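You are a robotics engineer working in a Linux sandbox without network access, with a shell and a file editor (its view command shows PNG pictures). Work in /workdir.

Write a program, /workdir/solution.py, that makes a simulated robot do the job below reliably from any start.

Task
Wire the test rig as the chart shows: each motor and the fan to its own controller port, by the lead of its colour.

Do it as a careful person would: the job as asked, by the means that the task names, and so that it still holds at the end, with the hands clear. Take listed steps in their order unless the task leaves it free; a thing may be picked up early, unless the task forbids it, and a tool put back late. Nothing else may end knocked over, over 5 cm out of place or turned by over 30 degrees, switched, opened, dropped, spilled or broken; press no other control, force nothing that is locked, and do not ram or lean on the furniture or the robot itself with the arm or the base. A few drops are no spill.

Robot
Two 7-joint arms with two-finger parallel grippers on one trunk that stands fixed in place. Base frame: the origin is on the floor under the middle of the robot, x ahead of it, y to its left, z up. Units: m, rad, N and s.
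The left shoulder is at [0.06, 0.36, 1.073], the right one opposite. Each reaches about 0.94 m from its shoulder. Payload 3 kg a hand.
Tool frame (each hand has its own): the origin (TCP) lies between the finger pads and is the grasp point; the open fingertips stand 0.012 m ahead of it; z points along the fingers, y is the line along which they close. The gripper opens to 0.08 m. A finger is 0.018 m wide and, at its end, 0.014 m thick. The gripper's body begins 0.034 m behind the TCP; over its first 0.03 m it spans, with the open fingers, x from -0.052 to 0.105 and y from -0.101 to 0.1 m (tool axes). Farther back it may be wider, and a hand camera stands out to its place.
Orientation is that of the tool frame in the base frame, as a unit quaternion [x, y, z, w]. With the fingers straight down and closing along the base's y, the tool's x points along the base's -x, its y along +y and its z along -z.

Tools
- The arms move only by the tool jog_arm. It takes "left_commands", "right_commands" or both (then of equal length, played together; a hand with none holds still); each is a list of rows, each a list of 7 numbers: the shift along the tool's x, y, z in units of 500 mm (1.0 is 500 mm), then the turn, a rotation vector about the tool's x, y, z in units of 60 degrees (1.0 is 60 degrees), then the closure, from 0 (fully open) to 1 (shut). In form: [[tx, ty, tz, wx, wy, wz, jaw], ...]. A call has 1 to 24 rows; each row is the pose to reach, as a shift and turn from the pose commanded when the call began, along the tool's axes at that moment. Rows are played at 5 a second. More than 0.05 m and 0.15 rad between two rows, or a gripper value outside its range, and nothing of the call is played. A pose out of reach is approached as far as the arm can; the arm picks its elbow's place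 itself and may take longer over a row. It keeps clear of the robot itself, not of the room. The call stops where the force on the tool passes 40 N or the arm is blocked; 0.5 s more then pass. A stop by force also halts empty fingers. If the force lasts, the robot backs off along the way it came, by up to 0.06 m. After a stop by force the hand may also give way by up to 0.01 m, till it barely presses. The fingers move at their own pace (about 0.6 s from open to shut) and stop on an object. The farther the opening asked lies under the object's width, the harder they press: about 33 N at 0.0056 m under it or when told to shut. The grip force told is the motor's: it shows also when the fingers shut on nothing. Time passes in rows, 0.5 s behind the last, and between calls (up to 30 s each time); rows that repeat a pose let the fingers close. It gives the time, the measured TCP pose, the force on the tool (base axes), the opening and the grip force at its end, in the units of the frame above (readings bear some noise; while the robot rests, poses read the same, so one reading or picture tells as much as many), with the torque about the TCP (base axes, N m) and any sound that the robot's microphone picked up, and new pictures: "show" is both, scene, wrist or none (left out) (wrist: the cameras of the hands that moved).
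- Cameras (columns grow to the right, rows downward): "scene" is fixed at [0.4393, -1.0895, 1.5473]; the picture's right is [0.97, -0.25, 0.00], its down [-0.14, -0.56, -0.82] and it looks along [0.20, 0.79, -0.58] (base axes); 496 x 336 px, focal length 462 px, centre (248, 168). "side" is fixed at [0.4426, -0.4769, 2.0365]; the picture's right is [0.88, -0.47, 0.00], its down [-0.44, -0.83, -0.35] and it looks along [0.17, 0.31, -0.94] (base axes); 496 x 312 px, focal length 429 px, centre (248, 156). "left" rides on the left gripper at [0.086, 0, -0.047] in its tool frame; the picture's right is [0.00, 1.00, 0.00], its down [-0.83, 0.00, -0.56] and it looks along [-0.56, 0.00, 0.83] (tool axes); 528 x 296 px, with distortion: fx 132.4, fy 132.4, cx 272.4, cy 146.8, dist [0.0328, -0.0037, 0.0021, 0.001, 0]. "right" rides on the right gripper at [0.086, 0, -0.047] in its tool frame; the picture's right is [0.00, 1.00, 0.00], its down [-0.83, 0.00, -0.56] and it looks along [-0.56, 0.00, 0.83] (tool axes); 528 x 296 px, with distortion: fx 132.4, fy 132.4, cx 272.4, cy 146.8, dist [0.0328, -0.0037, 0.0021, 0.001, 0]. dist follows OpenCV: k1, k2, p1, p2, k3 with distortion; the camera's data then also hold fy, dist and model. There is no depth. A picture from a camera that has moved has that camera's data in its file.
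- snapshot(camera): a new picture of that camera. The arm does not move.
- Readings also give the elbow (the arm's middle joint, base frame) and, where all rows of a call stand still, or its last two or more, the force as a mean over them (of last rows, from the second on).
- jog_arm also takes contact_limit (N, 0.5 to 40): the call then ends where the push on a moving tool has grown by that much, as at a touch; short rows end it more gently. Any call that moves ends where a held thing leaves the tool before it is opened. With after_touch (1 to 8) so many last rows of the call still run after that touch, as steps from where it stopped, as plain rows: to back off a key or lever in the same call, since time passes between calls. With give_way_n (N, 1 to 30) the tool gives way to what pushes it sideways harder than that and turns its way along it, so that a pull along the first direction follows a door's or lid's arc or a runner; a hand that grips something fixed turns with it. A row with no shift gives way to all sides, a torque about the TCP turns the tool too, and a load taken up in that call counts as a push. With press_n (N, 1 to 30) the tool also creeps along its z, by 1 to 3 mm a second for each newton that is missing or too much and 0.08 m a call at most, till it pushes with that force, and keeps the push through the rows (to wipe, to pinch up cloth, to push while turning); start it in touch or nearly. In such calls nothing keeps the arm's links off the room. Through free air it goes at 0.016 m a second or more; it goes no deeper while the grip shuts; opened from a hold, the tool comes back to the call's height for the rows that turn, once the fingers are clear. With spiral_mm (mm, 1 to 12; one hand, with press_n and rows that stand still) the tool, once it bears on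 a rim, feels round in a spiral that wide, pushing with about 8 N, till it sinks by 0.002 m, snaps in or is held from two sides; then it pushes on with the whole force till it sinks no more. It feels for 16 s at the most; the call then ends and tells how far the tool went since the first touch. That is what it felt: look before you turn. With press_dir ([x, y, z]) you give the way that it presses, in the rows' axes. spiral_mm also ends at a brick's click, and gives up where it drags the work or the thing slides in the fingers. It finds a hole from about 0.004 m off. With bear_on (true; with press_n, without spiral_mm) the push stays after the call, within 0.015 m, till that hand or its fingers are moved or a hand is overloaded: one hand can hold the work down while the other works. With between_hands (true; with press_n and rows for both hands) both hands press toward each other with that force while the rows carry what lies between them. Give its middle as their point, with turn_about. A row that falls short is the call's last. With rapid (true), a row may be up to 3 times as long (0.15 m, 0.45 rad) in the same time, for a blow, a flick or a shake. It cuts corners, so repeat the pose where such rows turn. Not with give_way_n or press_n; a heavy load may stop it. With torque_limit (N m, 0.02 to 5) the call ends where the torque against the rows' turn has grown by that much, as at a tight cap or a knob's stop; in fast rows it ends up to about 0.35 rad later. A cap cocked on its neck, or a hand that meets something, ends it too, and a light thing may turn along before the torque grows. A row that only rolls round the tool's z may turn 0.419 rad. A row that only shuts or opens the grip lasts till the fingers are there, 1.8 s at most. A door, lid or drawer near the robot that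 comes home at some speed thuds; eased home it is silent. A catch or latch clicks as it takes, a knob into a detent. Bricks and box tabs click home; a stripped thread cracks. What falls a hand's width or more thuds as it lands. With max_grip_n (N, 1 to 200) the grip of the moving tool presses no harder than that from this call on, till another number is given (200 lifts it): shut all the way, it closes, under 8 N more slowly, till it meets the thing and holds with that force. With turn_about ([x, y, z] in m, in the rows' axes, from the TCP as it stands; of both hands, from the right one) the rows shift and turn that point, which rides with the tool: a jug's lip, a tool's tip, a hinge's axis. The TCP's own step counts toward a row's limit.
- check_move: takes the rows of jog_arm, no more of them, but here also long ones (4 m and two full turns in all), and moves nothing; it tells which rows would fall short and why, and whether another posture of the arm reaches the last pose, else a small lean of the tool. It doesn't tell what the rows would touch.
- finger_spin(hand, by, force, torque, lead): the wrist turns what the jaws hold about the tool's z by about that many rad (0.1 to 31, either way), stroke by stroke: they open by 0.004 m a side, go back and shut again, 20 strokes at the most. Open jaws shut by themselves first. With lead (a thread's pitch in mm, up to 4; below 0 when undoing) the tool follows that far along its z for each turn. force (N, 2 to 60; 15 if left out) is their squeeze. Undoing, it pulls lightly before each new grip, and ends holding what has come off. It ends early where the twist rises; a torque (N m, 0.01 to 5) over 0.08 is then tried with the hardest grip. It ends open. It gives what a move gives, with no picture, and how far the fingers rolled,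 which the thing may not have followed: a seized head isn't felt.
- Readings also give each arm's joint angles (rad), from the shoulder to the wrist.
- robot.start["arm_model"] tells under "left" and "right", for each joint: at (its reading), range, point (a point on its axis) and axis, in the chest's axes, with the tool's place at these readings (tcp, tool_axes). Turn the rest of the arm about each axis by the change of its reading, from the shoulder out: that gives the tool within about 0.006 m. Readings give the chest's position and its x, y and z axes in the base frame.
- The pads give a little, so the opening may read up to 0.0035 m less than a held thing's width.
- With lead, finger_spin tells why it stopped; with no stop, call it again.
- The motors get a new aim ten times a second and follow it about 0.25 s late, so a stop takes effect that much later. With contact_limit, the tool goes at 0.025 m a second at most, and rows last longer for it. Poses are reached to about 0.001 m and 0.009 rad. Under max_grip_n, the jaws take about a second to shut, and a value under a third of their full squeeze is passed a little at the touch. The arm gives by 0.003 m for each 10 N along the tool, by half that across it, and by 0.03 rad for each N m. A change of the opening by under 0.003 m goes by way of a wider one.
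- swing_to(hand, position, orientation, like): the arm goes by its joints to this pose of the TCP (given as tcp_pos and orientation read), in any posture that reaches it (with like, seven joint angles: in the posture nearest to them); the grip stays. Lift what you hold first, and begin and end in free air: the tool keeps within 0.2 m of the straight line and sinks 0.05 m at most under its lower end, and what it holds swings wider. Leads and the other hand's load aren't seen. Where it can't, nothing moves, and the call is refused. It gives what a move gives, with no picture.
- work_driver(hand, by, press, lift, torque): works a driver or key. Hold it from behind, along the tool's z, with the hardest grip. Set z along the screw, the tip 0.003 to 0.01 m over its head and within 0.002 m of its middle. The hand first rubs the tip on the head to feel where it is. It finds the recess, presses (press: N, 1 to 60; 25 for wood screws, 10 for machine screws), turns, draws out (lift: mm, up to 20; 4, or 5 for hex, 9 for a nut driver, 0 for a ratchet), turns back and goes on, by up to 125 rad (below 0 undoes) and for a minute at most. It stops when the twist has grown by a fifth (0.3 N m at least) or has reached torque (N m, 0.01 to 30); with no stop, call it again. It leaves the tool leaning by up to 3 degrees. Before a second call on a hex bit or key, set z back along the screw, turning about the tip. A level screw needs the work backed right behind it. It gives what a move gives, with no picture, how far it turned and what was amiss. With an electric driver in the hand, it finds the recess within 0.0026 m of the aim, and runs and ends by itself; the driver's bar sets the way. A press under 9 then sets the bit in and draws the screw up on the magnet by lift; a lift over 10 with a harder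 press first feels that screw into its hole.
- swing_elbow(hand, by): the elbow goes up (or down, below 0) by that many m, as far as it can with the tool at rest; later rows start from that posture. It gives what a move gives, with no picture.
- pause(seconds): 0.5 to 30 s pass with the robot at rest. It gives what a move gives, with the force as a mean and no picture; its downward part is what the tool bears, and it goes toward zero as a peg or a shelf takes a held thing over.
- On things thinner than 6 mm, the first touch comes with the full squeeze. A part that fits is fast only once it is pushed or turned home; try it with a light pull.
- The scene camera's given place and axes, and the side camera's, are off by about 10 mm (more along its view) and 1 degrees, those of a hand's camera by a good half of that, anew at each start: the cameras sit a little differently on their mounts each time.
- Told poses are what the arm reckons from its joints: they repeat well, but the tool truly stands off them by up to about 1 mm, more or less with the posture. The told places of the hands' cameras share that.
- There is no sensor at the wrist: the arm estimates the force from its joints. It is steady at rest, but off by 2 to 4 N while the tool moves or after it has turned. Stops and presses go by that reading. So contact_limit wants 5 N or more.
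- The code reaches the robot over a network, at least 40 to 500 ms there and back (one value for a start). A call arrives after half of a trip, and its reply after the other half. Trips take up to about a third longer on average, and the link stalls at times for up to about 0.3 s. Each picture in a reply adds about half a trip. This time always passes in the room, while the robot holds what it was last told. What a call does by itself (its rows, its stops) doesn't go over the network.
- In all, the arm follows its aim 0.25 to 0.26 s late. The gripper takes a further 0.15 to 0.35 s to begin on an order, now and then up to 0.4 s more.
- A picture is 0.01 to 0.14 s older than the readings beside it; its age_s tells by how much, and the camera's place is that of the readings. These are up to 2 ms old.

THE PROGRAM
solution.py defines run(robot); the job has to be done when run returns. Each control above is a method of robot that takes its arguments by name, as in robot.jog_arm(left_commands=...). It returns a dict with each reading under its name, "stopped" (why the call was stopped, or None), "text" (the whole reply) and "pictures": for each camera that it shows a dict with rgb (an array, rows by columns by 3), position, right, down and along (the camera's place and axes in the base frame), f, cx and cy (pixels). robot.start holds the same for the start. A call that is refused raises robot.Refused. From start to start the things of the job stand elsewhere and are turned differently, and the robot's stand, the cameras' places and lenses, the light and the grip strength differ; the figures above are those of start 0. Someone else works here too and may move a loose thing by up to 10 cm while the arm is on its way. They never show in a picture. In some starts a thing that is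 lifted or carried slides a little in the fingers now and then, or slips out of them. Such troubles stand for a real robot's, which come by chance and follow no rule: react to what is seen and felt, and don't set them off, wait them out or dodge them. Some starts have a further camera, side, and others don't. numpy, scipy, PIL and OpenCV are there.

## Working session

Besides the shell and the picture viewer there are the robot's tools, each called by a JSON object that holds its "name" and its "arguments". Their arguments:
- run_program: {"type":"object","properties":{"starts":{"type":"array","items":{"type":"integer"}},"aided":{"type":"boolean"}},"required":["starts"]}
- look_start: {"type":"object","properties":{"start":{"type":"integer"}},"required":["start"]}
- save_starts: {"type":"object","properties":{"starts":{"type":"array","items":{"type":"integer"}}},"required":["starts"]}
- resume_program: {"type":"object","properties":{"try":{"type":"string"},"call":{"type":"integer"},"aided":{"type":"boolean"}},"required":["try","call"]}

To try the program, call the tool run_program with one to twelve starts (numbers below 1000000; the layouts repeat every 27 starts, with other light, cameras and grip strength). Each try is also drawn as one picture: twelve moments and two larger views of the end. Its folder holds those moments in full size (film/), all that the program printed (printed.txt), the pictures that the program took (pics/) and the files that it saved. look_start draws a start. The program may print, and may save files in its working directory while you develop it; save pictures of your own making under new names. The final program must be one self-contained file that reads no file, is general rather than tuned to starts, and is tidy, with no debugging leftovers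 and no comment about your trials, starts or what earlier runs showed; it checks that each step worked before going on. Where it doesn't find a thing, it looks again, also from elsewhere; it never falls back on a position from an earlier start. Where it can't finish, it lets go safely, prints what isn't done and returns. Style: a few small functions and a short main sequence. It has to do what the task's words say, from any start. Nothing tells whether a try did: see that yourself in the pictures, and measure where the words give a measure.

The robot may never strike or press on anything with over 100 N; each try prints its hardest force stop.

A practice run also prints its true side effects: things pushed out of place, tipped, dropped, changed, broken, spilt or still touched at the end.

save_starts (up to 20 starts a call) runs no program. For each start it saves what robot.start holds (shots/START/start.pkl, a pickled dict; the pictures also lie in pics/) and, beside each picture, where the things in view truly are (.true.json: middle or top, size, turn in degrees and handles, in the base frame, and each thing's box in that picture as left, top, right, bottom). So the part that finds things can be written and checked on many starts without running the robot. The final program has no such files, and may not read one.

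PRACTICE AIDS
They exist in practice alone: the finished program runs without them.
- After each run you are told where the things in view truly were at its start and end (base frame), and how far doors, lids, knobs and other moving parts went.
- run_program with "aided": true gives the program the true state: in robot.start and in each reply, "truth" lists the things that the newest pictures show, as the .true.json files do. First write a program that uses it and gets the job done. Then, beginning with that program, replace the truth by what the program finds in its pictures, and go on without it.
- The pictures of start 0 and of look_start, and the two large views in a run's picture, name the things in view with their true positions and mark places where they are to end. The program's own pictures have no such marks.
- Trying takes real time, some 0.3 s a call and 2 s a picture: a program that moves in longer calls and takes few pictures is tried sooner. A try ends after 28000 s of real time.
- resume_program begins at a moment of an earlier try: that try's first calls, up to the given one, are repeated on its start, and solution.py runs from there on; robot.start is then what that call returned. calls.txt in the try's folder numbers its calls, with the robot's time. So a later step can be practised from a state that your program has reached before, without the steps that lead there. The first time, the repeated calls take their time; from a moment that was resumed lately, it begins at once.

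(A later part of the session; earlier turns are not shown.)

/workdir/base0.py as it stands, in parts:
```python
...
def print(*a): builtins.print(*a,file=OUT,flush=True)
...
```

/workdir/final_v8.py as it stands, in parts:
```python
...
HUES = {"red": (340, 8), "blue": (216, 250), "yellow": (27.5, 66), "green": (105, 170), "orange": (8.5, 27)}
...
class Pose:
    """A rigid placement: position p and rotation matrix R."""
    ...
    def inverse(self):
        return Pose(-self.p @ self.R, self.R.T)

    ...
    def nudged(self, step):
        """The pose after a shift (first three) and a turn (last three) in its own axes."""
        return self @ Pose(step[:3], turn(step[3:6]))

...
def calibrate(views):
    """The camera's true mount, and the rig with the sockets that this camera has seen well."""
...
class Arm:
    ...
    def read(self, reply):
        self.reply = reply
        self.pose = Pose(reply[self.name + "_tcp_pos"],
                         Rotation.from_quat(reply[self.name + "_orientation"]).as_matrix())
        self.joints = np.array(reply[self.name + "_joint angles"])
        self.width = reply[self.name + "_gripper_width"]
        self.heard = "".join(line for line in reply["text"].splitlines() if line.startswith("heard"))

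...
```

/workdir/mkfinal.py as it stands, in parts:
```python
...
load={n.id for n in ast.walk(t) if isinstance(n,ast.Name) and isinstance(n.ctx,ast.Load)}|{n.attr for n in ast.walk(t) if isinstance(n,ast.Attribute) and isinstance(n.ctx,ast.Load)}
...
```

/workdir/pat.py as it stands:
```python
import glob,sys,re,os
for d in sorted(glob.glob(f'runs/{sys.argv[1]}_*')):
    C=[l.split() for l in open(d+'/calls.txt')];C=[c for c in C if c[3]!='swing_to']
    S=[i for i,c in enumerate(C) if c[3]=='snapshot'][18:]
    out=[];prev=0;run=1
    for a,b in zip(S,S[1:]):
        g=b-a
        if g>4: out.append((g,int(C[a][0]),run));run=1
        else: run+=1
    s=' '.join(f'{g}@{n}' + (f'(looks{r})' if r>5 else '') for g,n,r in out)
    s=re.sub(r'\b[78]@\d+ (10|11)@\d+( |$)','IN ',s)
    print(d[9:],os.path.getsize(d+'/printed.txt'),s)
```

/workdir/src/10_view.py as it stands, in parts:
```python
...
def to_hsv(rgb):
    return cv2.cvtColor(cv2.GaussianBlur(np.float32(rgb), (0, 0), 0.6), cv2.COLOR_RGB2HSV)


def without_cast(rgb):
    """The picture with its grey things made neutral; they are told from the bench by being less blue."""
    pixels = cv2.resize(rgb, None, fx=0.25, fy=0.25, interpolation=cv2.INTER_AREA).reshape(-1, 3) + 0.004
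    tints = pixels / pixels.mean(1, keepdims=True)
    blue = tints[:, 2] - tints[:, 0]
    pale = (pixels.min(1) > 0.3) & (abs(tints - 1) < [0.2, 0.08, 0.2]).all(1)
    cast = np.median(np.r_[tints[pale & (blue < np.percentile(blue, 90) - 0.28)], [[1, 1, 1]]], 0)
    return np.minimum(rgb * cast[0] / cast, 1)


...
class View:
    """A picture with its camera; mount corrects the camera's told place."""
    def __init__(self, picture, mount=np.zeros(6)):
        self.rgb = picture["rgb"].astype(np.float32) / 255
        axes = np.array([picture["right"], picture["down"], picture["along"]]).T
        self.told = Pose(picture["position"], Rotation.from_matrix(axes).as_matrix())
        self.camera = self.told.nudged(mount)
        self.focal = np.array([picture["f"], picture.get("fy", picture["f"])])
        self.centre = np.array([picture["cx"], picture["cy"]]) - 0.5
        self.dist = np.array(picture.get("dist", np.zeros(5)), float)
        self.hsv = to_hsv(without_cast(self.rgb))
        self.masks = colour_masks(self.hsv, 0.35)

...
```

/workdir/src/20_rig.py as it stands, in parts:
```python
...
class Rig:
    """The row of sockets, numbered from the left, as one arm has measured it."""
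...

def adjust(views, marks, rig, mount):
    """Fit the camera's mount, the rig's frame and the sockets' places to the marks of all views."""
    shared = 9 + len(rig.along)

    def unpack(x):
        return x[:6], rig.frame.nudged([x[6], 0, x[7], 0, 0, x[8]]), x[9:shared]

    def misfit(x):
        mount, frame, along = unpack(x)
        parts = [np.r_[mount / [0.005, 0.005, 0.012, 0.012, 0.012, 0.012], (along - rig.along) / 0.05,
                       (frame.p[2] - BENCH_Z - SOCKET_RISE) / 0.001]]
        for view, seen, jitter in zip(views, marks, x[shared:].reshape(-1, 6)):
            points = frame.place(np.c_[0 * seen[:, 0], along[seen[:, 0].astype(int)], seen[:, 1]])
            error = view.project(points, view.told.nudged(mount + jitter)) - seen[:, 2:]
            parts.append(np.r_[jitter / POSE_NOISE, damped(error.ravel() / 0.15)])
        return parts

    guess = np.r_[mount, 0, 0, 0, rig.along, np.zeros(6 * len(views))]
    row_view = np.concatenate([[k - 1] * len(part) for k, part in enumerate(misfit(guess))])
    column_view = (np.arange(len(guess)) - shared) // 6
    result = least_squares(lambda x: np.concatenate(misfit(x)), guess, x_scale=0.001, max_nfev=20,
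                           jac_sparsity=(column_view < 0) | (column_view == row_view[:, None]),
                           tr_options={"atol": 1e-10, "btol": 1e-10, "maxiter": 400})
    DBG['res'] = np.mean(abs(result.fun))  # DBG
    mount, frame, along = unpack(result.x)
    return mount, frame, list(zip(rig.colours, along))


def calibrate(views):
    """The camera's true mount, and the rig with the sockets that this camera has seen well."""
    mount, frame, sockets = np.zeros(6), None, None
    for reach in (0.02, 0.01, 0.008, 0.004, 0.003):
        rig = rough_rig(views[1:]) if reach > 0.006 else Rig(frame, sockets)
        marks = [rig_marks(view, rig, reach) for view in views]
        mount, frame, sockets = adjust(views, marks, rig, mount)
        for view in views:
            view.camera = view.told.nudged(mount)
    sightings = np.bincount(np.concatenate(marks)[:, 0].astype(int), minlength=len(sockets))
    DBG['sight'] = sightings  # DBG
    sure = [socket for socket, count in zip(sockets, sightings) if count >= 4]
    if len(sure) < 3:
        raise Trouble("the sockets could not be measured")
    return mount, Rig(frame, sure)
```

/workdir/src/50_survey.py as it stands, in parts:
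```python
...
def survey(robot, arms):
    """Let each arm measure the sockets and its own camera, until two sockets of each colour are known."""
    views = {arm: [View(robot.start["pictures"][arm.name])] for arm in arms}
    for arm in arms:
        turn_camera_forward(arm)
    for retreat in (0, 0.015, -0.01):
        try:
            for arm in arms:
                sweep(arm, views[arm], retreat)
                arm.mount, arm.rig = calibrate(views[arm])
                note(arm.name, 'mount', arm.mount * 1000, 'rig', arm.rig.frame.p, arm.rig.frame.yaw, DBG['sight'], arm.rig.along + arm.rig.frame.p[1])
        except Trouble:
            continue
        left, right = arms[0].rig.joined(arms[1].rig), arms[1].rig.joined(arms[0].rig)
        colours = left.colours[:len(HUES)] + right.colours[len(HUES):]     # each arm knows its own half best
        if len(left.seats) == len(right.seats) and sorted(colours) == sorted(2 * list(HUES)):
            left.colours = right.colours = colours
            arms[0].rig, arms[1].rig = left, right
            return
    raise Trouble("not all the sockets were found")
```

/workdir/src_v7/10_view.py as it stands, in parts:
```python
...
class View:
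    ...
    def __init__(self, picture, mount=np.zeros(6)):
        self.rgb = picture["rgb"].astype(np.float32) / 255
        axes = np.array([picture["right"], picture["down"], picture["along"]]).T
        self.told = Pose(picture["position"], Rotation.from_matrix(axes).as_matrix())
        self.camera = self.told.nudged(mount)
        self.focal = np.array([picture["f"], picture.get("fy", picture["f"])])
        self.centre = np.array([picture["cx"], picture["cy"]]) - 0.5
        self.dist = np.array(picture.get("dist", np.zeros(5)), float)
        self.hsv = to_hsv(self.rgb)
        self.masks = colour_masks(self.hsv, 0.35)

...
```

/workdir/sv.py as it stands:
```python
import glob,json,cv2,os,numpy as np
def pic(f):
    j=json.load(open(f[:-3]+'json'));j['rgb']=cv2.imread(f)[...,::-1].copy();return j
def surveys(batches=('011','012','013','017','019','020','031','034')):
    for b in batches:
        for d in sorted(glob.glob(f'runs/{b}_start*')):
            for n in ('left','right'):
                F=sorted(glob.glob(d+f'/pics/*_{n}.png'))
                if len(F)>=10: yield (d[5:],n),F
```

```bash
cd /workdir && python - <<'E'
def sub(f,a,b):
    s=open(f).read();assert s.count(a)==1,(f,a);open(f,'w').write(s.replace(a,b))
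sub('src/10_view.py','self.hsv = to_hsv(without_cast(self.rgb))','self.hsv = to_hsv(self.rgb)')
sub('src/10_view.py','self.rgb = picture["rgb"].astype(np.float32) / 255','self.rgb = without_cast(picture["rgb"] / 255)')
sub('src/10_view.py','return np.minimum(rgb * cast[0] / cast, 1)','return np.float32(np.minimum(rgb * cast[0] / cast, 1))')
E
cp final_v8.py final_v8a.py; python mkfinal.py final_v8.py
cat > t_end3.py <<'E'
from sv import *
import pickle,sys,importlib
M=importlib.import_module(sys.argv[1])
np.set_printoptions(precision=1,suppress=True,linewidth=220)
R=pickle.load(open('cast3.pkl','rb'))
ls=M.least_squares;last=[]
def spy(*a,**k):
    r=ls(*a,**k);last[:]=[r];return r
M.least_squares=spy
ad=M.adjust
def adj(views,marks,rig,mount):
    o=ad(views,marks,rig,mount);r=last[0];J=r.jac.toarray()
    print('  ',[len(m) for m in marks],o[0]*1e3,'sd',np.sqrt(np.diag(np.linalg.inv(J.T@J)))[:3]*1e3,'cost',round(r.cost),r.nfev);return o
M.adjust=adj
for d,n,extra in (('020_start130','right',-.28),('020_start130','right',0),('034_start197','left',-.28),('034_start197','left',0)):
    F=sorted(glob.glob(f'runs/{d}/pics/*_{n}.png'))[:10];P=[pic(f) for f in F]
    if extra:
        c=extra-R[d,n][2];g=np.random.default_rng(int(d.split('start')[1])).uniform(-.03,.03)
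        for p in P:p['rgb']=np.clip(p['rgb']*np.exp([c/2,g,-c/2]),0,255).astype(np.uint8)
    print(d,extra);M.calibrate([M.View(p) for p in P])
E
python t_end3.py final_v8a | head -12; python t_end3.py final_v8
```

```text
unused set()
undefined set()
long lines [] lines 1369
020_start130 -0.28
   [0, 7, 7, 0, 1, 2, 4, 2, 2, 0] [ 10.5 -15.5  16.2   4.   -3.7  -7.5] sd [0.5 0.4 1. ] cost 209 20
   [0, 8, 8, 0, 1, 1, 4, 3, 0, 0] [ 0.1 -4.7 16.7 -1.4 -0.7 -6.5] sd [4.7 2.  1. ] cost 54 20
   [0, 8, 8, 0, 1, 2, 4, 3, 0, 0] [ 0.2  1.  17.3 -3.8 -0.6 -8.3] sd [4.7 1.6 1. ] cost 44 20
   [0, 17, 15, 0, 5, 6, 9, 7, 0, 0] [ 0.3 -4.3 16.5 -3.3 -2.4 -7.6] sd [4.7 1.4 0.9] cost 62 20
   [0, 15, 15, 0, 5, 6, 9, 7, 0, 0] [-0.3 -3.5 16.8 -3.  -2.3 -7.6] sd [4.7 1.4 0.9] cost 52 20
020_start130 0
   [0, 6, 7, 0, 1, 2, 4, 2, 2, 0] [-7.  -2.4 16.4 -2.4  0.3 -6.7] sd [0.5 0.5 1. ] cost 31 20
   [0, 8, 8, 0, 1, 2, 4, 3, 2, 0] [-7.1 -2.6 16.8 -2.9 -1.4 -7.3] sd [0.4 0.4 0.9] cost 8 17
   [0, 8, 8, 0, 1, 2, 4, 3, 2, 0] [-7.1 -2.6 16.8 -3.  -1.4 -7.3] sd [0.4 0.4 0.9] cost 7 15
   [0, 17, 17, 1, 5, 6, 9, 7, 5, 0] [-7.3 -2.2 16.8 -1.2 -1.7 -7.8] sd [0.4 0.3 0.9] cost 30 20
   [0, 17, 17, 1, 5, 5, 9, 7, 5, 0] [-7.3 -2.2 16.9 -1.2 -1.8 -7.9] sd [0.4 0.3 0.9] cost 25 20
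020_start130 -0.28
   [0, 6, 7, 0, 1, 2, 4, 2, 2, 0] [  8.7 -24.3  16.5  11.3  -5.5  -5.4] sd [0.5 0.4 1. ] cost 184 19
   [0, 8, 8, 0, 0, 0, 4, 3, 0, 0] [ 1.  -3.3 17.  -1.3 -1.  -7.6] sd [4.7 1.9 1. ] cost 5 10
   [0, 8, 8, 0, 1, 2, 4, 3, 0, 0] [ 0.2 -2.6 16.9 -3.1 -1.5 -7.3] sd [4.7 1.5 1. ] cost 5 15
   [0, 17, 17, 0, 5, 6, 9, 7, 0, 0] [-0.4 -3.8 17.1 -0.7 -2.  -7.3] sd [4.7 1.3 0.9] cost 23 20
   [0, 17, 17, 0, 5, 5, 9, 7, 0, 0] [-0.6 -3.6 17.2 -0.7 -2.2 -7.4] sd [4.7 1.3 0.9] cost 19 20
020_start130 0
   [0, 6, 7, 0, 1, 2, 4, 2, 2, 0] [-7.2 -2.2 16.8 -1.9 -0.1 -6.5] sd [0.5 0.5 1. ] cost 115 20
   [0, 8, 8, 0, 1, 2, 4, 3, 2, 0] [-7.1 -2.5 16.9 -2.9 -1.5 -7.3] sd [0.4 0.4 0.9] cost 6 14
   [0, 8, 8, 0, 1, 2, 4, 3, 2, 0] [-7.1 -2.5 16.9 -3.  -1.5 -7.3] sd [0.4 0.4 0.9] cost 6 15
   [0, 17, 17, 1, 5, 6, 9, 7, 5, 0] [-7.3 -2.2 16.8 -1.  -1.8 -7.8] sd [0.4 0.3 0.9] cost 28 20
   [0, 17, 17, 1, 5, 5, 9, 7, 5, 0] [-7.3 -2.3 16.9 -1.1 -1.9 -7.9] sd [0.4 0.3 0.9] cost 22 19
034_start197 -0.28
   [1, 7, 4, 1, 1, 3, 5, 5, 3, 0] [ 2.6  5.3 -0.3  1.6  8.7  2.9] sd [0.4 0.4 0.9] cost 26 16
   [3, 8, 4, 1, 1, 3, 5, 5, 3, 0] [2.9 5.5 0.6 0.4 8.7 2. ] sd [0.3 0.4 0.8] cost 11 17
   [3, 8, 4, 1, 1, 3, 5, 5, 3, 0] [2.9 5.5 0.6 0.4 8.7 1.8] sd [0.3 0.4 0.8] cost 10 16
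   [11, 16, 9, 3, 5, 8, 12, 12, 6, 0] [2.8 6.2 1.9 3.  8.1 2. ] sd [0.2 0.3 0.8] cost 64 17
   [9, 16, 9, 3, 5, 8, 12, 12, 6, 0] [2.9 6.2 1.9 3.1 7.9 2. ] sd [0.2 0.3 0.8] cost 52 12
034_start197 0
   [3, 7, 4, 1, 1, 3, 5, 5, 3, 0] [ 2.8  5.2 -0.3  2.6  8.9  2.9] sd [0.4 0.4 0.9] cost 65 20
   [3, 8, 4, 1, 1, 3, 5, 5, 3, 0] [2.9 5.5 0.7 0.3 8.7 1.9] sd [0.3 0.4 0.8] cost 11 20
   [3, 8, 4, 1, 1, 3, 5, 5, 3, 0] [2.9 5.5 0.6 0.3 8.7 1.7] sd [0.3 0.4 0.8] cost 11 14
   [11, 16, 9, 3, 5, 8, 12, 12, 6, 0] [2.8 6.2 1.9 3.  8.1 2. ] sd [0.2 0.3 0.8] cost 64 16
   [9, 16, 9, 3, 5, 8, 12, 12, 6, 0] [2.9 6.2 1.9 3.1 7.9 2. ] sd [0.2 0.3 0.8] cost 52 13
```

```bash
cd /workdir && cp final_v8.py final_v8a.py && python - <<'E'
def sub(f,a,b):
    s=open(f).read();assert s.count(a)==1,(f,a);open(f,'w').write(s.replace(a,b))
f='src/20_rig.py'
sub(f,'''def adjust(views, marks, rig, mount):
    """Fit the camera's mount, the rig's frame and the sockets' places to the marks of all views."""''','''def adjust(views, marks, rig, mount, pixel_spread):
    """Fit the camera's mount (with the doubt left in it), the rig's frame and its sockets to all the marks."""''')
sub(f,'error.ravel() / 0.15','error.ravel() / pixel_spread')
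sub(f,'''    return mount, frame, list(zip(rig.colours, along))
''','''    doubt = np.sqrt(np.diag(np.linalg.inv((result.jac.T @ result.jac).toarray() + np.eye(len(guess))))[:3].max())
    return mount, doubt, frame, list(zip(rig.colours, along))
''')
sub(f,'''    """The camera's true mount, and the rig with the sockets that this camera has seen well."""''','''    """The camera's true mount, the doubt in it, and the rig with the sockets that this camera has seen well."""''')
sub(f,'(0.02, 0.01, 0.008, 0.004, 0.003)','(0.02, 0.02, 0.008, 0.004, 0.003)')
sub(f,'mount, frame, sockets = adjust(views, marks, rig, mount)','mount, doubt, frame, sockets = adjust(views, marks, rig, mount, 50 * reach)')
sub(f,'return mount, Rig(frame, sure)','return mount, doubt, Rig(frame, sure)')
f='src/50_survey.py'
sub(f,'arm.mount, arm.rig = calibrate(views[arm])','arm.mount, doubts[arm], arm.rig = calibrate(views[arm])')
sub(f,'''    views = {arm: [View(robot.start["pictures"][arm.name])] for arm in arms}
''','''    views, doubts = {arm: [View(robot.start["pictures"][arm.name])] for arm in arms}, {}
''')
sub(f,'''        if len(left.seats) == len(right.seats) and sorted(colours) == sorted(2 * list(HUES)):
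''','''        complete = len(left.seats) == len(right.seats) and sorted(colours) == sorted(2 * list(HUES))
        if complete and max(doubts.values()) < 0.0015:
''')
sub(f,'"not all the sockets were found"','"not all the sockets could be found and measured"')
E
python mkfinal.py final_v8.py
cat > t_sv9.py <<'E'
import sys,importlib,pickle
from sv import *
from multiprocessing import Pool
M=importlib.import_module(sys.argv[1]);scale=float(sys.argv[2]);batches=sys.argv[3].split(',')
cv2.setNumThreads(1)
np.set_printoptions(precision=1,suppress=True,linewidth=220)
R=pickle.load(open('cast3.pkl','rb'));A=pickle.load(open('sv_old.pkl','rb'));SD=np.std([a[3] for a in A.values()],0)
def one(a):
    key,F=a;P=[pic(f) for f in F[:10]];want=A[key][3]
    if scale:
        rng=np.random.default_rng(int(key[0].split('start')[1])*2+len(key[1]))
        c=rng.uniform(-.28,.28)-R[key][2];g=rng.uniform(-.03,.03);want=rng.normal(size=6)*SD*scale
        for p in P:
            p['rgb']=np.clip(p['rgb']*np.exp([c/2,g,-c/2]),0,255).astype(np.uint8)
            T=M.View(p,A[key][3]).camera@M.Pose().nudged(want).inverse()
            p['position']=T.p;p['right'],p['down'],p['along']=T.R.T
    try:
        V=[M.View(p) for p in P];o=M.calibrate(V);m,r=o[0],o[-1]
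        s=slice(0,5) if key[1]=='left' else slice(-5,None)
        seats=np.array([x.p for x in r.seats])[s]
        return key,(''.join(c[0] for c in r.colours),abs(seats-A[key][2][s]).max()*1e3 if len(seats)==5 else 99,abs(m-want)[:3].max()*1e3,o[1]*1e3 if len(o)>2 else 0,want*1e3)
    except M.Trouble as e: return key,('',99,99,99,want*1e3)
if __name__=='__main__':
    with Pool(2) as p: out=dict(p.map(one,list(surveys(batches)),1))
    for k,b in out.items():
        if max(b[1:3])>.8 or b[3]>1.3:print(k,b[0],np.array(b[1:4]),b[4])
    print(len(out),SD*1e3,np.percentile([b[1:4] for b in out.values()],[50,95,100],axis=0).round(2).tolist())
E
export OMP_NUM_THREADS=1 OPENBLAS_NUM_THREADS=1; (python t_sv9.py final_v8a 1.7 020,031,034;python t_sv9.py final_v8 1.7 020,031,034;python t_sv9.py final_v8 0 011,012,013,017,019,020,031,034) > a.txt 2>&1; cat a.txt
```

```text
unused set()
undefined set()
long lines [] lines 1371
Still running in the background as job /tmp/bash_jobs.1000/ea890cd7b5b5 (pid 12606).
```

```bash
cd /workdir && while [ ! -f /tmp/bash_jobs.1000/ea890cd7b5b5/rc ]; do sleep 5; done; cat a.txt
```

```text
('020_start159', 'right') brbygoygo [14.7 14.7  0. ] [14.9  5.4 10.7 -5.4 20.9  4.4]
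('031_start174', 'right') brbygoygo [15.4 15.3  0. ] [ 18.2   6.5 -18.2 -15.    1.4  -4.2]
72 [3.9 3.7 6.6 5.7 6.3 6.2] [[0.07, 0.07, 0.0], [0.16, 0.23, 0.0], [15.42, 15.33, 0.0]]
('031_start174', 'right') brbygoygo [15.5 15.4  0.9] [ 18.2   6.5 -18.2 -15.    1.4  -4.2]
72 [3.9 3.7 6.6 5.7 6.3 6.2] [[0.06, 0.08, 0.75], [0.16, 0.24, 0.86], [15.46, 15.37, 0.89]]
192 [3.9 3.7 6.6 5.7 6.3 6.2] [[0.04, 0.05, 0.75], [0.12, 0.15, 0.87], [0.19, 0.31, 0.88]]
```

```bash
cd /workdir && cat > t_end4.py <<'E'
import sys;sys.argv=['x','final_v8','1.7','031']
from t_sv9 import *
ls=M.least_squares;last=[]
def spy(*a,**k):
    r=ls(*a,**k);last[:]=[r];return r
M.least_squares=spy
ad=M.adjust
def adj(views,marks,*a):
    o=ad(views,marks,*a);r=last[0];J=r.jac.toarray()
    print('  ',[len(m) for m in marks],o[0]*1e3,'sd',np.sqrt(np.diag(np.linalg.inv(J.T@J)))[:3]*1e3,'cost',round(r.cost),r.nfev,marks[0].tolist()[:2]);return o
M.adjust=adj
print(one([s for s in surveys(['031']) if s[0]==('031_start174','right')][0]))
E
python t_end4.py
```

```text
   [5, 9, 6, 0, 0, 0, 4, 2, 0, 0] [  0.9  -3.2 -18.2  -4.8   1.9  -5. ] sd [1.3 1.7 1.3] cost 12 20 [[2.0, 0.022, 381.9280408002628, 177.17071005612567], [3.0, 0.022, 363.8718603964433, 175.28477022707213]]
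   [9, 9, 6, 0, 1, 3, 5, 5, 2, 0] [  4.8   0.8 -18.8  -8.6   1.3  -4.2] sd [1.2 1.  1. ] cost 50 17 [[0.0, 0.022, 414.4269380747402, 183.76293993689444], [2.0, 0.022, 380.0937134951466, 178.95570721424218]]
   [0, 9, 6, 0, 1, 3, 5, 5, 0, 0] [  0.9   5.3 -19.  -14.3   1.7  -4.5] sd [4.7 1.8 1. ] cost 6 10 []
   [0, 18, 13, 0, 5, 8, 11, 11, 2, 0] [  3.3   5.7 -18.9 -13.3   1.5  -4.7] sd [0.5 0.4 0.9] cost 26 20 []
   [0, 18, 13, 0, 5, 8, 11, 11, 2, 0] [  2.8   5.6 -18.9 -12.9   1.4  -4.8] sd [0.4 0.4 0.9] cost 35 19 []
(('031_start174', 'right'), ('brbygoygo', np.float64(15.455182353081408), np.float64(15.366024688758399), np.float64(0.8861102298280708), array([ 18.2,   6.5, -18.2, -15. ,   1.4,  -4.2])))
```

```bash
cd /workdir && cp -r src src_v8 && python mkfinal.py && cmp solution.py final_v8.py; grep -nE "DBG|note|audit|tell\(|open\(|pickle" solution.py
```

```text
unused set()
undefined set()
long lines [] lines 1371
```

{"name": "run_program", "arguments": {"starts": [196,236,237,238,216,219,220,223,229,231,239,240]}}

```text
start 196: the program ran to its end; ended at 933 s after 542 calls; force stops 0; side effects: none; picture: runs/035_start196/film.png
truly, at the start (base frame, m): red lead middle [0.663, 0.249, 0.743]; red plug middle [0.767, 0.262, 0.746], turned -112.0 degrees; red plug middle [0.73, 0.169, 0.746], turned -112.0 degrees; blue lead middle [0.597, 0.03, 0.744]; blue plug middle [0.676, 0.098, 0.746], turned -79.0 degrees; blue plug middle [0.697, 0.0, 0.747], turned -79.0 degrees; yellow lead middle [0.675, 0.001, 0.743]; yellow plug middle [0.773, 0.038, 0.746], turned -98.0 degrees; yellow plug middle [0.759, -0.061, 0.746], turned -98.0 degrees; green lead middle [0.635, -0.146, 0.743]; green plug middle [0.739, -0.14, 0.746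], turned -115.0 degrees; green plug middle [0.697, -0.23, 0.746], turned -115.0 degrees; orange lead middle [0.633, -0.378, 0.743]; orange plug middle [0.726, -0.33, 0.746], turned -92.0 degrees; orange plug middle [0.723, -0.43, 0.746], turned -92.0 degrees
truly, at the end (base frame, m): red lead middle [0.695, 0.091, 0.758]; red plug middle [0.782, 0.16, 0.77], turned -90.0 degrees; red plug middle [0.782, 0.021, 0.77], turned -90.0 degrees; blue lead middle [0.693, 0.032, 0.755]; blue plug middle [0.782, 0.09, 0.77], turned -90.0 degrees; blue plug middle [0.782, -0.027, 0.77], turned -91.0 degrees; yellow lead middle [0.698, -0.157, 0.758]; yellow plug middle [0.782, -0.075, 0.77], turned -90.0 degrees; yellow plug middle [0.782, -0.24, 0.77], turned -90.0 degrees; green lead middle [0.701, -0.214, 0.755]; green plug middle [0.782, -0.123, 0.77], turned -90.0 degrees; green plug middle [0.782, -0.305, 0.77], turned -91.0 degrees; orange lead middle [0.703, -0.27, 0.758]; orange plug middle [0.782, -0.171, 0.77], turned -89.0 degrees; orange plug middle [0.782, -0.37, 0.77], turned -90.0 degrees

start 236: the program ran to its end; ended at 892 s after 534 calls; force stops 0; side effects: none; picture: runs/035_start236/film.png
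truly, at the start (base frame, m): red lead middle [0.58, 0.153, 0.743]; red plug middle [0.674, 0.196, 0.746], turned -94.0 degrees; red plug middle [0.667, 0.097, 0.746], turned -94.0 degrees; blue lead middle [0.528, 0.021, 0.741]; blue plug middle [0.626, 0.054, 0.746], turned -100.0 degrees; blue plug middle [0.609, -0.044, 0.746], turned -100.0 degrees; yellow lead middle [0.643, -0.06, 0.743]; yellow plug middle [0.718, 0.003, 0.746], turned -73.0 degrees; yellow plug middle [0.747, -0.093, 0.746], turned -73.0 degrees; green lead middle [0.553, -0.158, 0.742]; green plug middle [0.652, -0.126, 0.746], turned -101.0 degrees; green plug middle [0.634, -0.224, 0.747], turned -101.0 degrees; orange lead middle [0.627, -0.263, 0.743]; orange plug middle [0.731, -0.268, 0.746], turned -121.0 degrees; orange plug middle [0.679, -0.354, 0.746], turned -121.0 degrees
truly, at the end (base frame, m): red lead middle [0.695, 0.141, 0.756]; red plug middle [0.782, 0.21, 0.77], turned -90.0 degrees; red plug middle [0.782, 0.071, 0.771], turned -90.0 degrees; blue lead middle [0.693, 0.082, 0.757]; blue plug middle [0.782, 0.14, 0.77], turned -90.0 degrees; blue plug middle [0.782, 0.023, 0.77], turned -90.0 degrees; yellow lead middle [0.699, -0.101, 0.755]; yellow plug middle [0.782, -0.025, 0.77], turned -90.0 degrees; yellow plug middle [0.782, -0.19, 0.77], turned -90.0 degrees; green lead middle [0.7, -0.164, 0.759]; green plug middle [0.782, -0.073, 0.77], turned -90.0 degrees; green plug middle [0.782, -0.255, 0.771], turned -90.0 degrees; orange lead middle [0.703, -0.22, 0.759]; orange plug middle [0.782, -0.121, 0.77], turned -90.0 degrees; orange plug middle [0.782, -0.32, 0.771], turned -90.0 degrees

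start 237: the program ran to its end; ended at 860 s after 561 calls; force stops 0; side effects: none; picture: runs/035_start237/film.png
truly, at the start (base frame, m): red lead middle [0.598, 0.32, 0.744]; red plug middle [0.706, 0.312, 0.746], turned -124.0 degrees; red plug middle [0.633, 0.216, 0.747], turned -134.0 degrees; blue lead middle [0.608, 0.216, 0.743]; blue plug middle [0.711, 0.213, 0.746], turned -122.0 degrees; blue plug middle [0.662, 0.125, 0.746], turned -121.0 degrees; yellow lead middle [0.62, 0.043, 0.743]; yellow plug middle [0.724, 0.035, 0.746], turned -123.0 degrees; yellow plug middle [0.669, -0.049, 0.746], turned -123.0 degrees; green lead middle [0.671, -0.08, 0.743]; green plug middle [0.764, -0.032, 0.746], turned -91.0 degrees; green plug middle [0.762, -0.132, 0.746], turned -91.0 degrees; orange lead middle [0.609, -0.303, 0.743]; orange plug middle [0.692, -0.24, 0.746], turned -81.0 degrees; orange plug middle [0.707, -0.339, 0.746], turned -81.0 degrees
truly, at the end (base frame, m): red lead middle [0.695, 0.19, 0.758]; red plug middle [0.782, 0.26, 0.77], turned -90.0 degrees; red plug middle [0.782, 0.121, 0.77], turned -90.0 degrees; blue lead middle [0.693, 0.132, 0.756]; blue plug middle [0.782, 0.19, 0.77], turned -90.0 degrees; blue plug middle [0.782, 0.073, 0.77], turned -90.0 degrees; yellow lead middle [0.698, -0.057, 0.756]; yellow plug middle [0.782, 0.025, 0.77], turned -90.0 degrees; yellow plug middle [0.782, -0.14, 0.77], turned -90.0 degrees; green lead middle [0.701, -0.114, 0.755]; green plug middle [0.782, -0.023, 0.77], turned -90.0 degrees; green plug middle [0.782, -0.205, 0.77], turned -90.0 degrees; orange lead middle [0.703, -0.17, 0.76]; orange plug middle [0.782, -0.071, 0.77], turned -90.0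 degrees; orange plug middle [0.782, -0.27, 0.77], turned -90.0 degrees

start 238: the program ran to its end; ended at 1012 s after 644 calls; force stops 0; side effects: none; picture: runs/035_start238/film.png
truly, at the start (base frame, m): red lead middle [0.554, 0.117, 0.742]; red plug middle [0.643, 0.171, 0.746], turned -87.0 degrees; red plug middle [0.647, 0.071, 0.746], turned -87.0 degrees; blue lead middle [0.555, -0.016, 0.743]; blue plug middle [0.652, 0.023, 0.746], turned -97.0 degrees; blue plug middle [0.64, -0.076, 0.747], turned -97.0 degrees; yellow lead middle [0.657, -0.093, 0.743]; yellow plug middle [0.75, -0.046, 0.746], turned -92.0 degrees; yellow plug middle [0.746, -0.146, 0.746], turned -92.0 degrees; green lead middle [0.601, -0.285, 0.743]; green plug middle [0.693, -0.237, 0.746], turned -91.0 degrees; green plug middle [0.691, -0.337, 0.746], turned -91.0 degrees; orange lead middle [0.676, -0.466, 0.743]; orange plug middle [0.747, -0.389, 0.746], turned -71.0 degrees; orange plug middle [0.779, -0.484, 0.746], turned -71.0 degrees
truly, at the end (base frame, m): red lead middle [0.694, 0.04, 0.757]; red plug middle [0.782, 0.109, 0.77], turned -90.0 degrees; red plug middle [0.782, -0.029, 0.77], turned -90.0 degrees; blue lead middle [0.693, -0.018, 0.755]; blue plug middle [0.782, 0.039, 0.77], turned -90.0 degrees; blue plug middle [0.782, -0.077, 0.77], turned -90.0 degrees; yellow lead middle [0.698, -0.207, 0.755]; yellow plug middle [0.782, -0.125, 0.77], turned -90.0 degrees; yellow plug middle [0.782, -0.29, 0.77], turned -90.0 degrees; green lead middle [0.701, -0.264, 0.756]; green plug middle [0.782, -0.173, 0.77], turned -90.0 degrees; green plug middle [0.782, -0.355, 0.77], turned -90.0 degrees; orange lead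 middle [0.703, -0.32, 0.756]; orange plug middle [0.782, -0.221, 0.77], turned -90.0 degrees; orange plug middle [0.782, -0.42, 0.77], turned -90.0 degrees

start 216: the program ran to its end; ended at 942 s after 555 calls; force stops 0; side effects: none; picture: runs/035_start216/film.png
truly, at the start (base frame, m): red lead middle [0.533, 0.142, 0.741]; red plug middle [0.593, 0.227, 0.746], turned -64.0 degrees; red plug middle [0.637, 0.137, 0.746], turned -64.0 degrees; blue lead middle [0.619, 0.07, 0.743]; blue plug middle [0.726, 0.083, 0.746], turned -115.0 degrees; blue plug middle [0.684, -0.007, 0.746], turned -115.0 degrees; yellow lead middle [0.632, -0.048, 0.743]; yellow plug middle [0.735, -0.062, 0.746], turned -126.0 degrees; yellow plug middle [0.676, -0.143, 0.746], turned -126.0 degrees; green lead middle [0.545, -0.138, 0.742]; green plug middle [0.638, -0.09, 0.747], turned -91.0 degrees; green plug middle [0.636, -0.19, 0.746], turned -91.0 degrees; orange lead middle [0.627, -0.364, 0.743]; orange plug middle [0.728, -0.34, 0.746], turned -106.0 degrees; orange plug middle [0.701, -0.437, 0.746], turned -106.0 degrees
truly, at the end (base frame, m): red lead middle [0.695, 0.09, 0.758]; red plug middle [0.782, 0.16, 0.771], turned -90.0 degrees; red plug middle [0.782, 0.02, 0.77], turned -90.0 degrees; blue lead middle [0.694, 0.023, 0.756]; blue plug middle [0.783, 0.089, 0.77], turned -90.0 degrees; blue plug middle [0.782, -0.027, 0.77], turned -90.0 degrees; yellow lead middle [0.697, -0.158, 0.756]; yellow plug middle [0.782, -0.076, 0.77], turned -89.0 degrees; yellow plug middle [0.782, -0.24, 0.77], turned -90.0 degrees; green lead middle [0.7, -0.215, 0.755]; green plug middle [0.782, -0.123, 0.77], turned -89.0 degrees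; green plug middle [0.782, -0.306, 0.77], turned -90.0 degrees; orange lead middle [0.704, -0.271, 0.755]; orange plug middle [0.782, -0.171, 0.77], turned -90.0 degrees; orange plug middle [0.782, -0.37, 0.77], turned -90.0 degrees

start 219: the program ran to its end; ended at 860 s after 555 calls; force stops 0; side effects: none; picture: runs/035_start219/film.png
truly, at the start (base frame, m): red lead middle [0.64, 0.344, 0.743]; red plug middle [0.712, 0.42, 0.746], turned -72.0 degrees; red plug middle [0.743, 0.325, 0.746], turned -72.0 degrees; blue lead middle [0.552, 0.081, 0.742]; blue plug middle [0.638, 0.14, 0.746], turned -84.0 degrees; blue plug middle [0.648, 0.041, 0.746], turned -84.0 degrees; yellow lead middle [0.681, 0.11, 0.743]; yellow plug middle [0.749, 0.18, 0.746], turned -79.0 degrees; yellow plug middle [0.767, 0.082, 0.746], turned -79.0 degrees; green lead middle [0.63, 0.003, 0.745]; green plug middle [0.728, 0.026, 0.746], turned -104.0 degrees; green plug middle [0.704, -0.071, 0.746], turned -104.0 degrees; orange lead middle [0.547, -0.162, 0.742]; orange plug middle [0.626, -0.094, 0.746], turned -78.0 degrees; orange plug middle [0.647, -0.192, 0.746], turned -78.0 degrees
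truly, at the end (base frame, m): red lead middle [0.695, 0.241, 0.755]; red plug middle [0.782, 0.31, 0.77], turned -90.0 degrees; red plug middle [0.782, 0.171, 0.77], turned -90.0 degrees; blue lead middle [0.693, 0.182, 0.757]; blue plug middle [0.782, 0.24, 0.77], turned -90.0 degrees; blue plug middle [0.782, 0.123, 0.77], turned -90.0 degrees; yellow lead middle [0.706, -0.009, 0.762]; yellow plug middle [0.782, 0.075, 0.77], turned -90.0 degrees; yellow plug middle [0.782, -0.09, 0.77], turned -90.0 degrees; green lead middle [0.702, -0.06, 0.756]; green plug middle [0.782, 0.027, 0.77], turned -90.0 degrees; green plug middle [0.782, -0.155, 0.77], turned -91.0 degrees; orange lead middle [0.703, -0.12, 0.758]; orange plug middle [0.782, -0.021, 0.77], turned -90.0 degrees; orange plug middle [0.782, -0.22, 0.77], turned -90.0 degrees

start 220: the program ran to its end; ended at 992 s after 619 calls; force stops 0; side effects: none; picture: runs/035_start220/film.png
truly, at the start (base frame, m): red lead middle [0.533, 0.179, 0.743]; red plug middle [0.621, 0.236, 0.746], turned -86.0 degrees; red plug middle [0.628, 0.136, 0.746], turned -86.0 degrees; blue lead middle [0.568, 0.128, 0.743]; blue plug middle [0.656, 0.183, 0.746], turned -87.0 degrees; blue plug middle [0.662, 0.083, 0.746], turned -86.0 degrees; yellow lead middle [0.661, -0.098, 0.743]; yellow plug middle [0.749, -0.042, 0.746], turned -86.0 degrees; yellow plug middle [0.756, -0.141, 0.746], turned -86.0 degrees; green lead middle [0.568, -0.077, 0.743]; green plug middle [0.659, -0.026, 0.746], turned -89.0 degrees; green plug middle [0.66, -0.126, 0.747], turned -89.0 degrees; orange lead middle [0.674, -0.318, 0.743]; orange plug middle [0.774, -0.289, 0.746], turned -103.0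 degrees; orange plug middle [0.753, -0.386, 0.746], turned -103.0 degrees
truly, at the end (base frame, m): red lead middle [0.695, 0.191, 0.755]; red plug middle [0.782, 0.26, 0.77], turned -90.0 degrees; red plug middle [0.782, 0.121, 0.77], turned -90.0 degrees; blue lead middle [0.694, 0.128, 0.756]; blue plug middle [0.782, 0.19, 0.77], turned -90.0 degrees; blue plug middle [0.782, 0.073, 0.77], turned -90.0 degrees; yellow lead middle [0.699, -0.05, 0.754]; yellow plug middle [0.782, 0.025, 0.77], turned -90.0 degrees; yellow plug middle [0.782, -0.14, 0.77], turned -91.0 degrees; green lead middle [0.702, -0.114, 0.757]; green plug middle [0.782, -0.023, 0.77], turned -90.0 degrees; green plug middle [0.783, -0.205, 0.77], turned -90.0 degrees; orange lead middle [0.703, -0.17, 0.757]; orange plug middle [0.782, -0.071, 0.77], turned -90.0 degrees; orange plug middle [0.783, -0.27, 0.77], turned -90.0 degrees

start 223: the program ran to its end; ended at 827 s after 555 calls; force stops 0; side effects: none; picture: runs/035_start223/film.png
truly, at the start (base frame, m): red lead middle [0.663, 0.249, 0.743]; red plug middle [0.767, 0.262, 0.746], turned -112.0 degrees; red plug middle [0.73, 0.169, 0.746], turned -112.0 degrees; blue lead middle [0.597, 0.03, 0.744]; blue plug middle [0.676, 0.098, 0.746], turned -79.0 degrees; blue plug middle [0.697, 0.0, 0.747], turned -79.0 degrees; yellow lead middle [0.675, 0.001, 0.743]; yellow plug middle [0.773, 0.038, 0.746], turned -98.0 degrees; yellow plug middle [0.759, -0.061, 0.746], turned -98.0 degrees; green lead middle [0.635, -0.146, 0.743]; green plug middle [0.739, -0.14, 0.746], turned -115.0 degrees; green plug middle [0.697, -0.23, 0.746], turned -115.0 degrees; orange lead middle [0.633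, -0.378, 0.743]; orange plug middle [0.726, -0.33, 0.746], turned -92.0 degrees; orange plug middle [0.723, -0.43, 0.746], turned -92.0 degrees
truly, at the end (base frame, m): red lead middle [0.694, 0.091, 0.758]; red plug middle [0.782, 0.16, 0.77], turned -90.0 degrees; red plug middle [0.782, 0.021, 0.77], turned -91.0 degrees; blue lead middle [0.693, 0.032, 0.756]; blue plug middle [0.782, 0.09, 0.77], turned -90.0 degrees; blue plug middle [0.782, -0.027, 0.77], turned -90.0 degrees; yellow lead middle [0.697, -0.158, 0.757]; yellow plug middle [0.782, -0.075, 0.77], turned -90.0 degrees; yellow plug middle [0.783, -0.24, 0.77], turned -90.0 degrees; green lead middle [0.701, -0.214, 0.755]; green plug middle [0.782, -0.123, 0.77], turned -90.0 degrees; green plug middle [0.782, -0.305, 0.77], turned -90.0 degrees; orange lead middle [0.703, -0.27, 0.758]; orange plug middle [0.782, -0.171, 0.77], turned -90.0 degrees; orange plug middle [0.782, -0.37, 0.77], turned -91.0 degrees

start 229: the program ran to its end; ended at 883 s after 542 calls; force stops 0; side effects: none; picture: runs/035_start229/film.png
truly, at the start (base frame, m): red lead middle [0.557, 0.045, 0.743]; red plug middle [0.628, 0.121, 0.746], turned -72.0 degrees; red plug middle [0.66, 0.026, 0.746], turned -72.0 degrees; blue lead middle [0.676, 0.1, 0.743]; blue plug middle [0.772, 0.11, 0.746], turned -114.0 degrees; blue plug middle [0.732, 0.018, 0.746], turned -114.0 degrees; yellow lead middle [0.621, -0.052, 0.743]; yellow plug middle [0.724, -0.036, 0.746], turned -110.0 degrees; yellow plug middle [0.689, -0.13, 0.746], turned -110.0 degrees; green lead middle [0.596, -0.235, 0.743]; green plug middle [0.692, -0.196, 0.746], turned -96.0 degrees; green plug middle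 [0.681, -0.295, 0.746], turned -96.0 degrees; orange lead middle [0.593, -0.402, 0.743]; orange plug middle [0.69, -0.364, 0.746], turned -98.0 degrees; orange plug middle [0.677, -0.463, 0.746], turned -98.0 degrees
truly, at the end (base frame, m): red lead middle [0.695, 0.09, 0.756]; red plug middle [0.782, 0.16, 0.77], turned -90.0 degrees; red plug middle [0.782, 0.021, 0.77], turned -90.0 degrees; blue lead middle [0.7, 0.033, 0.755]; blue plug middle [0.782, 0.09, 0.77], turned -89.0 degrees; blue plug middle [0.782, -0.027, 0.77], turned -89.0 degrees; yellow lead middle [0.697, -0.158, 0.758]; yellow plug middle [0.782, -0.075, 0.77], turned -90.0 degrees; yellow plug middle [0.782, -0.24, 0.77], turned -90.0 degrees; green lead middle [0.701, -0.214, 0.755]; green plug middle [0.782, -0.123, 0.77], turned -90.0 degrees; green plug middle [0.782, -0.305, 0.77], turned -90.0 degrees; orange lead middle [0.703, -0.27, 0.758]; orange plug middle [0.782, -0.171, 0.77], turned -89.0 degrees; orange plug middle [0.782, -0.37, 0.77], turned -91.0 degrees

start 231: the program ran to its end; ended at 1183 s after 668 calls; force stops 0; side effects: none; picture: runs/035_start231/film.png
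truly, at the start (base frame, m): red lead middle [0.569, 0.103, 0.743]; red plug middle [0.654, 0.163, 0.746], turned -83.0 degrees; red plug middle [0.666, 0.064, 0.746], turned -83.0 degrees; blue lead middle [0.663, -0.039, 0.743]; blue plug middle [0.764, -0.013, 0.746], turned -104.0 degrees; blue plug middle [0.74, -0.11, 0.746], turned -104.0 degrees; yellow lead middle [0.611, -0.093, 0.744]; yellow plug middle [0.705, -0.048, 0.746], turned -93.0 degrees; yellow plug middle [0.699, -0.148, 0.746], turned -93.0 degrees; green lead middle [0.586, -0.232, 0.743]; green plug middle [0.689, -0.214, 0.746], turned -109.0 degrees; green plug middle [0.657, -0.309, 0.746], turned -109.0 degrees; orange lead middle [0.683, -0.428, 0.743]; orange plug middle [0.741, -0.341, 0.746], turned -62.0 degrees; orange plug middle [0.788, -0.43, 0.746], turned -62.0 degrees
truly, at the end (base frame, m): red lead middle [0.695, 0.092, 0.757]; red plug middle [0.783, 0.16, 0.77], turned -90.0 degrees; red plug middle [0.782, 0.021, 0.77], turned -90.0 degrees; blue lead middle [0.693, 0.032, 0.755]; blue plug middle [0.783, 0.09, 0.77], turned -90.0 degrees; blue plug middle [0.782, -0.027, 0.77], turned -91.0 degrees; yellow lead middle [0.698, -0.158, 0.756]; yellow plug middle [0.782, -0.075, 0.77], turned -90.0 degrees; yellow plug middle [0.782, -0.24, 0.77], turned -90.0 degrees; green lead middle [0.701, -0.214, 0.755]; green plug middle [0.782, -0.123, 0.77], turned -90.0 degrees; green plug middle [0.782, -0.305, 0.77], turned -90.0 degrees; orange lead middle [0.704, -0.271, 0.755]; orange plug middle [0.782, -0.171, 0.77], turned -90.0 degrees; orange plug middle [0.782, -0.37, 0.77], turned -90.0 degrees

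start 239: the program ran to its end; ended at 997 s after 628 calls; force stops 0; side effects: none; picture: runs/035_start239/film.png
truly, at the start (base frame, m): red lead middle [0.657, 0.173, 0.743]; red plug middle [0.73, 0.249, 0.746], turned -72.0 degrees; red plug middle [0.76, 0.153, 0.746], turned -72.0 degrees; blue lead middle [0.567, -0.036, 0.743]; blue plug middle [0.668, -0.01, 0.746], turned -104.0 degrees; blue plug middle [0.643, -0.107, 0.746], turned -104.0 degrees; yellow lead middle [0.664, -0.051, 0.745]; yellow plug middle [0.752, -0.005, 0.746], turned -87.0 degrees; yellow plug middle [0.757, -0.105, 0.746], turned -87.0 degrees; green lead middle [0.597, -0.264, 0.743]; green plug middle [0.681, -0.201, 0.746], turned -82.0 degrees; green plug middle [0.695, -0.3, 0.746], turned -82.0 degrees; orange lead middle [0.669, -0.397, 0.743]; orange plug middle [0.773, -0.403, 0.746], turned -122.0 degrees; orange plug middle [0.72, -0.488, 0.746], turned -122.0 degrees
truly, at the end (base frame, m): red lead middle [0.695, 0.091, 0.756]; red plug middle [0.782, 0.16, 0.77], turned -90.0 degrees; red plug middle [0.782, 0.021, 0.77], turned -91.0 degrees; blue lead middle [0.693, 0.032, 0.757]; blue plug middle [0.782, 0.09, 0.77], turned -90.0 degrees; blue plug middle [0.782, -0.027, 0.77], turned -90.0 degrees; yellow lead middle [0.699, -0.152, 0.756]; yellow plug middle [0.782, -0.075, 0.77], turned -90.0 degrees; yellow plug middle [0.783, -0.24, 0.77], turned -90.0 degrees; green lead middle [0.7, -0.214, 0.756]; green plug middle [0.782, -0.123, 0.77], turned -90.0 degrees; green plug middle [0.782, -0.305, 0.77], turned -91.0 degrees; orange lead middle [0.703, -0.27, 0.757]; orange plug middle [0.782, -0.171, 0.77], turned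 -90.0 degrees; orange plug middle [0.782, -0.37, 0.77], turned -90.0 degrees

start 240: the program ran to its end; ended at 892 s after 574 calls; force stops 0; side effects: none; picture: runs/035_start240/film.png
truly, at the start (base frame, m): red lead middle [0.66, 0.254, 0.743]; red plug middle [0.728, 0.332, 0.746], turned -70.0 degrees; red plug middle [0.763, 0.238, 0.746], turned -70.0 degrees; blue lead middle [0.588, 0.022, 0.744]; blue plug middle [0.691, 0.041, 0.747], turned -108.0 degrees; blue plug middle [0.659, -0.056, 0.746], turned -109.0 degrees; yellow lead middle [0.654, 0.044, 0.743]; yellow plug middle [0.735, 0.109, 0.746], turned -80.0 degrees; yellow plug middle [0.752, 0.011, 0.746], turned -80.0 degrees; green lead middle [0.653, -0.174, 0.743]; green plug middle [0.739, -0.115, 0.746], turned -84.0 degrees; green plug middle [0.75, -0.214, 0.746], turned -84.0 degrees; orange lead middle [0.563, -0.301, 0.743]; orange plug middle [0.662, -0.27, 0.746], turned -102.0 degrees; orange plug middle [0.642, -0.368, 0.746], turned -102.0 degrees
truly, at the end (base frame, m): red lead middle [0.695, 0.14, 0.756]; red plug middle [0.782, 0.209, 0.77], turned -90.0 degrees; red plug middle [0.782, 0.07, 0.77], turned -90.0 degrees; blue lead middle [0.693, 0.08, 0.756]; blue plug middle [0.782, 0.139, 0.77], turned -90.0 degrees; blue plug middle [0.782, 0.022, 0.77], turned -90.0 degrees; yellow lead middle [0.697, -0.108, 0.759]; yellow plug middle [0.782, -0.025, 0.771], turned -90.0 degrees; yellow plug middle [0.782, -0.19, 0.77], turned -90.0 degrees; green lead middle [0.7, -0.164, 0.754]; green plug middle [0.782, -0.073, 0.77], turned -90.0 degrees; green plug middle [0.782, -0.255, 0.769], turned -90.0 degrees; orange lead middle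 [0.703, -0.221, 0.758]; orange plug middle [0.782, -0.121, 0.77], turned -89.0 degrees; orange plug middle [0.782, -0.32, 0.77], turned -90.0 degrees
```

```bash
cd /workdir; wc -c runs/035*/printed.txt | head -13; python pat.py 035
```

```text
0 runs/035_start196/printed.txt
0 runs/035_start216/printed.txt
0 runs/035_start219/printed.txt
0 runs/035_start220/printed.txt
0 runs/035_start223/printed.txt
0 runs/035_start229/printed.txt
0 runs/035_start231/printed.txt
0 runs/035_start236/printed.txt
0 runs/035_start237/printed.txt
0 runs/035_start238/printed.txt
0 runs/035_start239/printed.txt
0 runs/035_start240/printed.txt
0 total
start196 0 7@61(looks9) 10@68 IN IN IN 14@168 IN IN IN IN IN IN 15@352 15@371 15@390 15@409 15@429 15@448 15@467 15@486 15@505 14@524
start216 0 7@57(looks7) 10@64 14@83 IN IN IN IN IN IN IN IN IN 15@346 15@366 15@385 15@404 15@423 14@442 15@460 15@479 15@498 15@517 14@536
start219 0 7@57(looks7) 10@64 IN IN IN 15@163 IN IN IN IN IN IN 15@347 14@366 15@384 15@403 15@422 15@441 15@460 15@479 15@499 15@518 14@537
start220 0 7@57(looks7) 10@64 IN IN 15@135 IN 14@185 IN IN IN IN IN 9@339 15@358 IN 15@411 14@431 15@449 15@468 15@487 15@506 15@525 15@544 15@563 15@582 14@601
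start223 0 7@57(looks7) 10@64 IN IN IN 14@164 IN IN IN IN IN IN 15@347 15@366 15@385 15@404 14@424 15@442 15@461 15@480 15@499 15@518 14@537
start229 0 7@57(looks7) 10@64 IN IN IN IN IN 15@220 IN IN IN IN 15@351 15@371 15@390 15@409 15@428 15@447 15@466 15@485 15@504 14@523
start231 0 7@57(looks7) 10@64 14@83 IN 15@133 IN 14@184 14@207 IN 14@258 IN IN IN IN 9@389 IN IN 15@460 15@480 15@499 15@518 14@537 15@555 15@574 15@593 15@612 15@631 14@650
start236 0 7@57(looks7) 10@64 IN IN IN 14@163 IN IN IN IN IN IN 15@344 15@364 15@383 15@402 15@421 15@440 15@459 15@478 15@497 14@516
start237 0 14@57(looks7) IN IN IN IN 14@189 IN IN IN IN IN IN 15@371 15@391 15@410 15@429 15@448 15@467 15@486 15@505 15@524 14@543
start238 0 14@57(looks7) 7@92(looks11) 10@99 IN IN 14@172 15@195 IN IN IN IN IN 7@353 13@360 IN IN 15@435 14@454 15@472 15@491 15@511 15@530 15@549 15@568 15@587 15@606 14@625
start239 0 7@57(looks7) 10@64 15@83 IN IN 14@161 IN IN 14@237 IN IN IN 15@340 IN IN 15@420 15@439 15@458 15@477 14@497 15@515 15@534 15@553 15@572 15@591 14@610
start240 0 7@57(looks7) 10@64 IN IN IN 14@161 14@184 IN IN IN IN IN IN 15@366 15@385 15@404 15@423 15@442 15@462 15@481 15@500 14@519 15@537 14@556
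```

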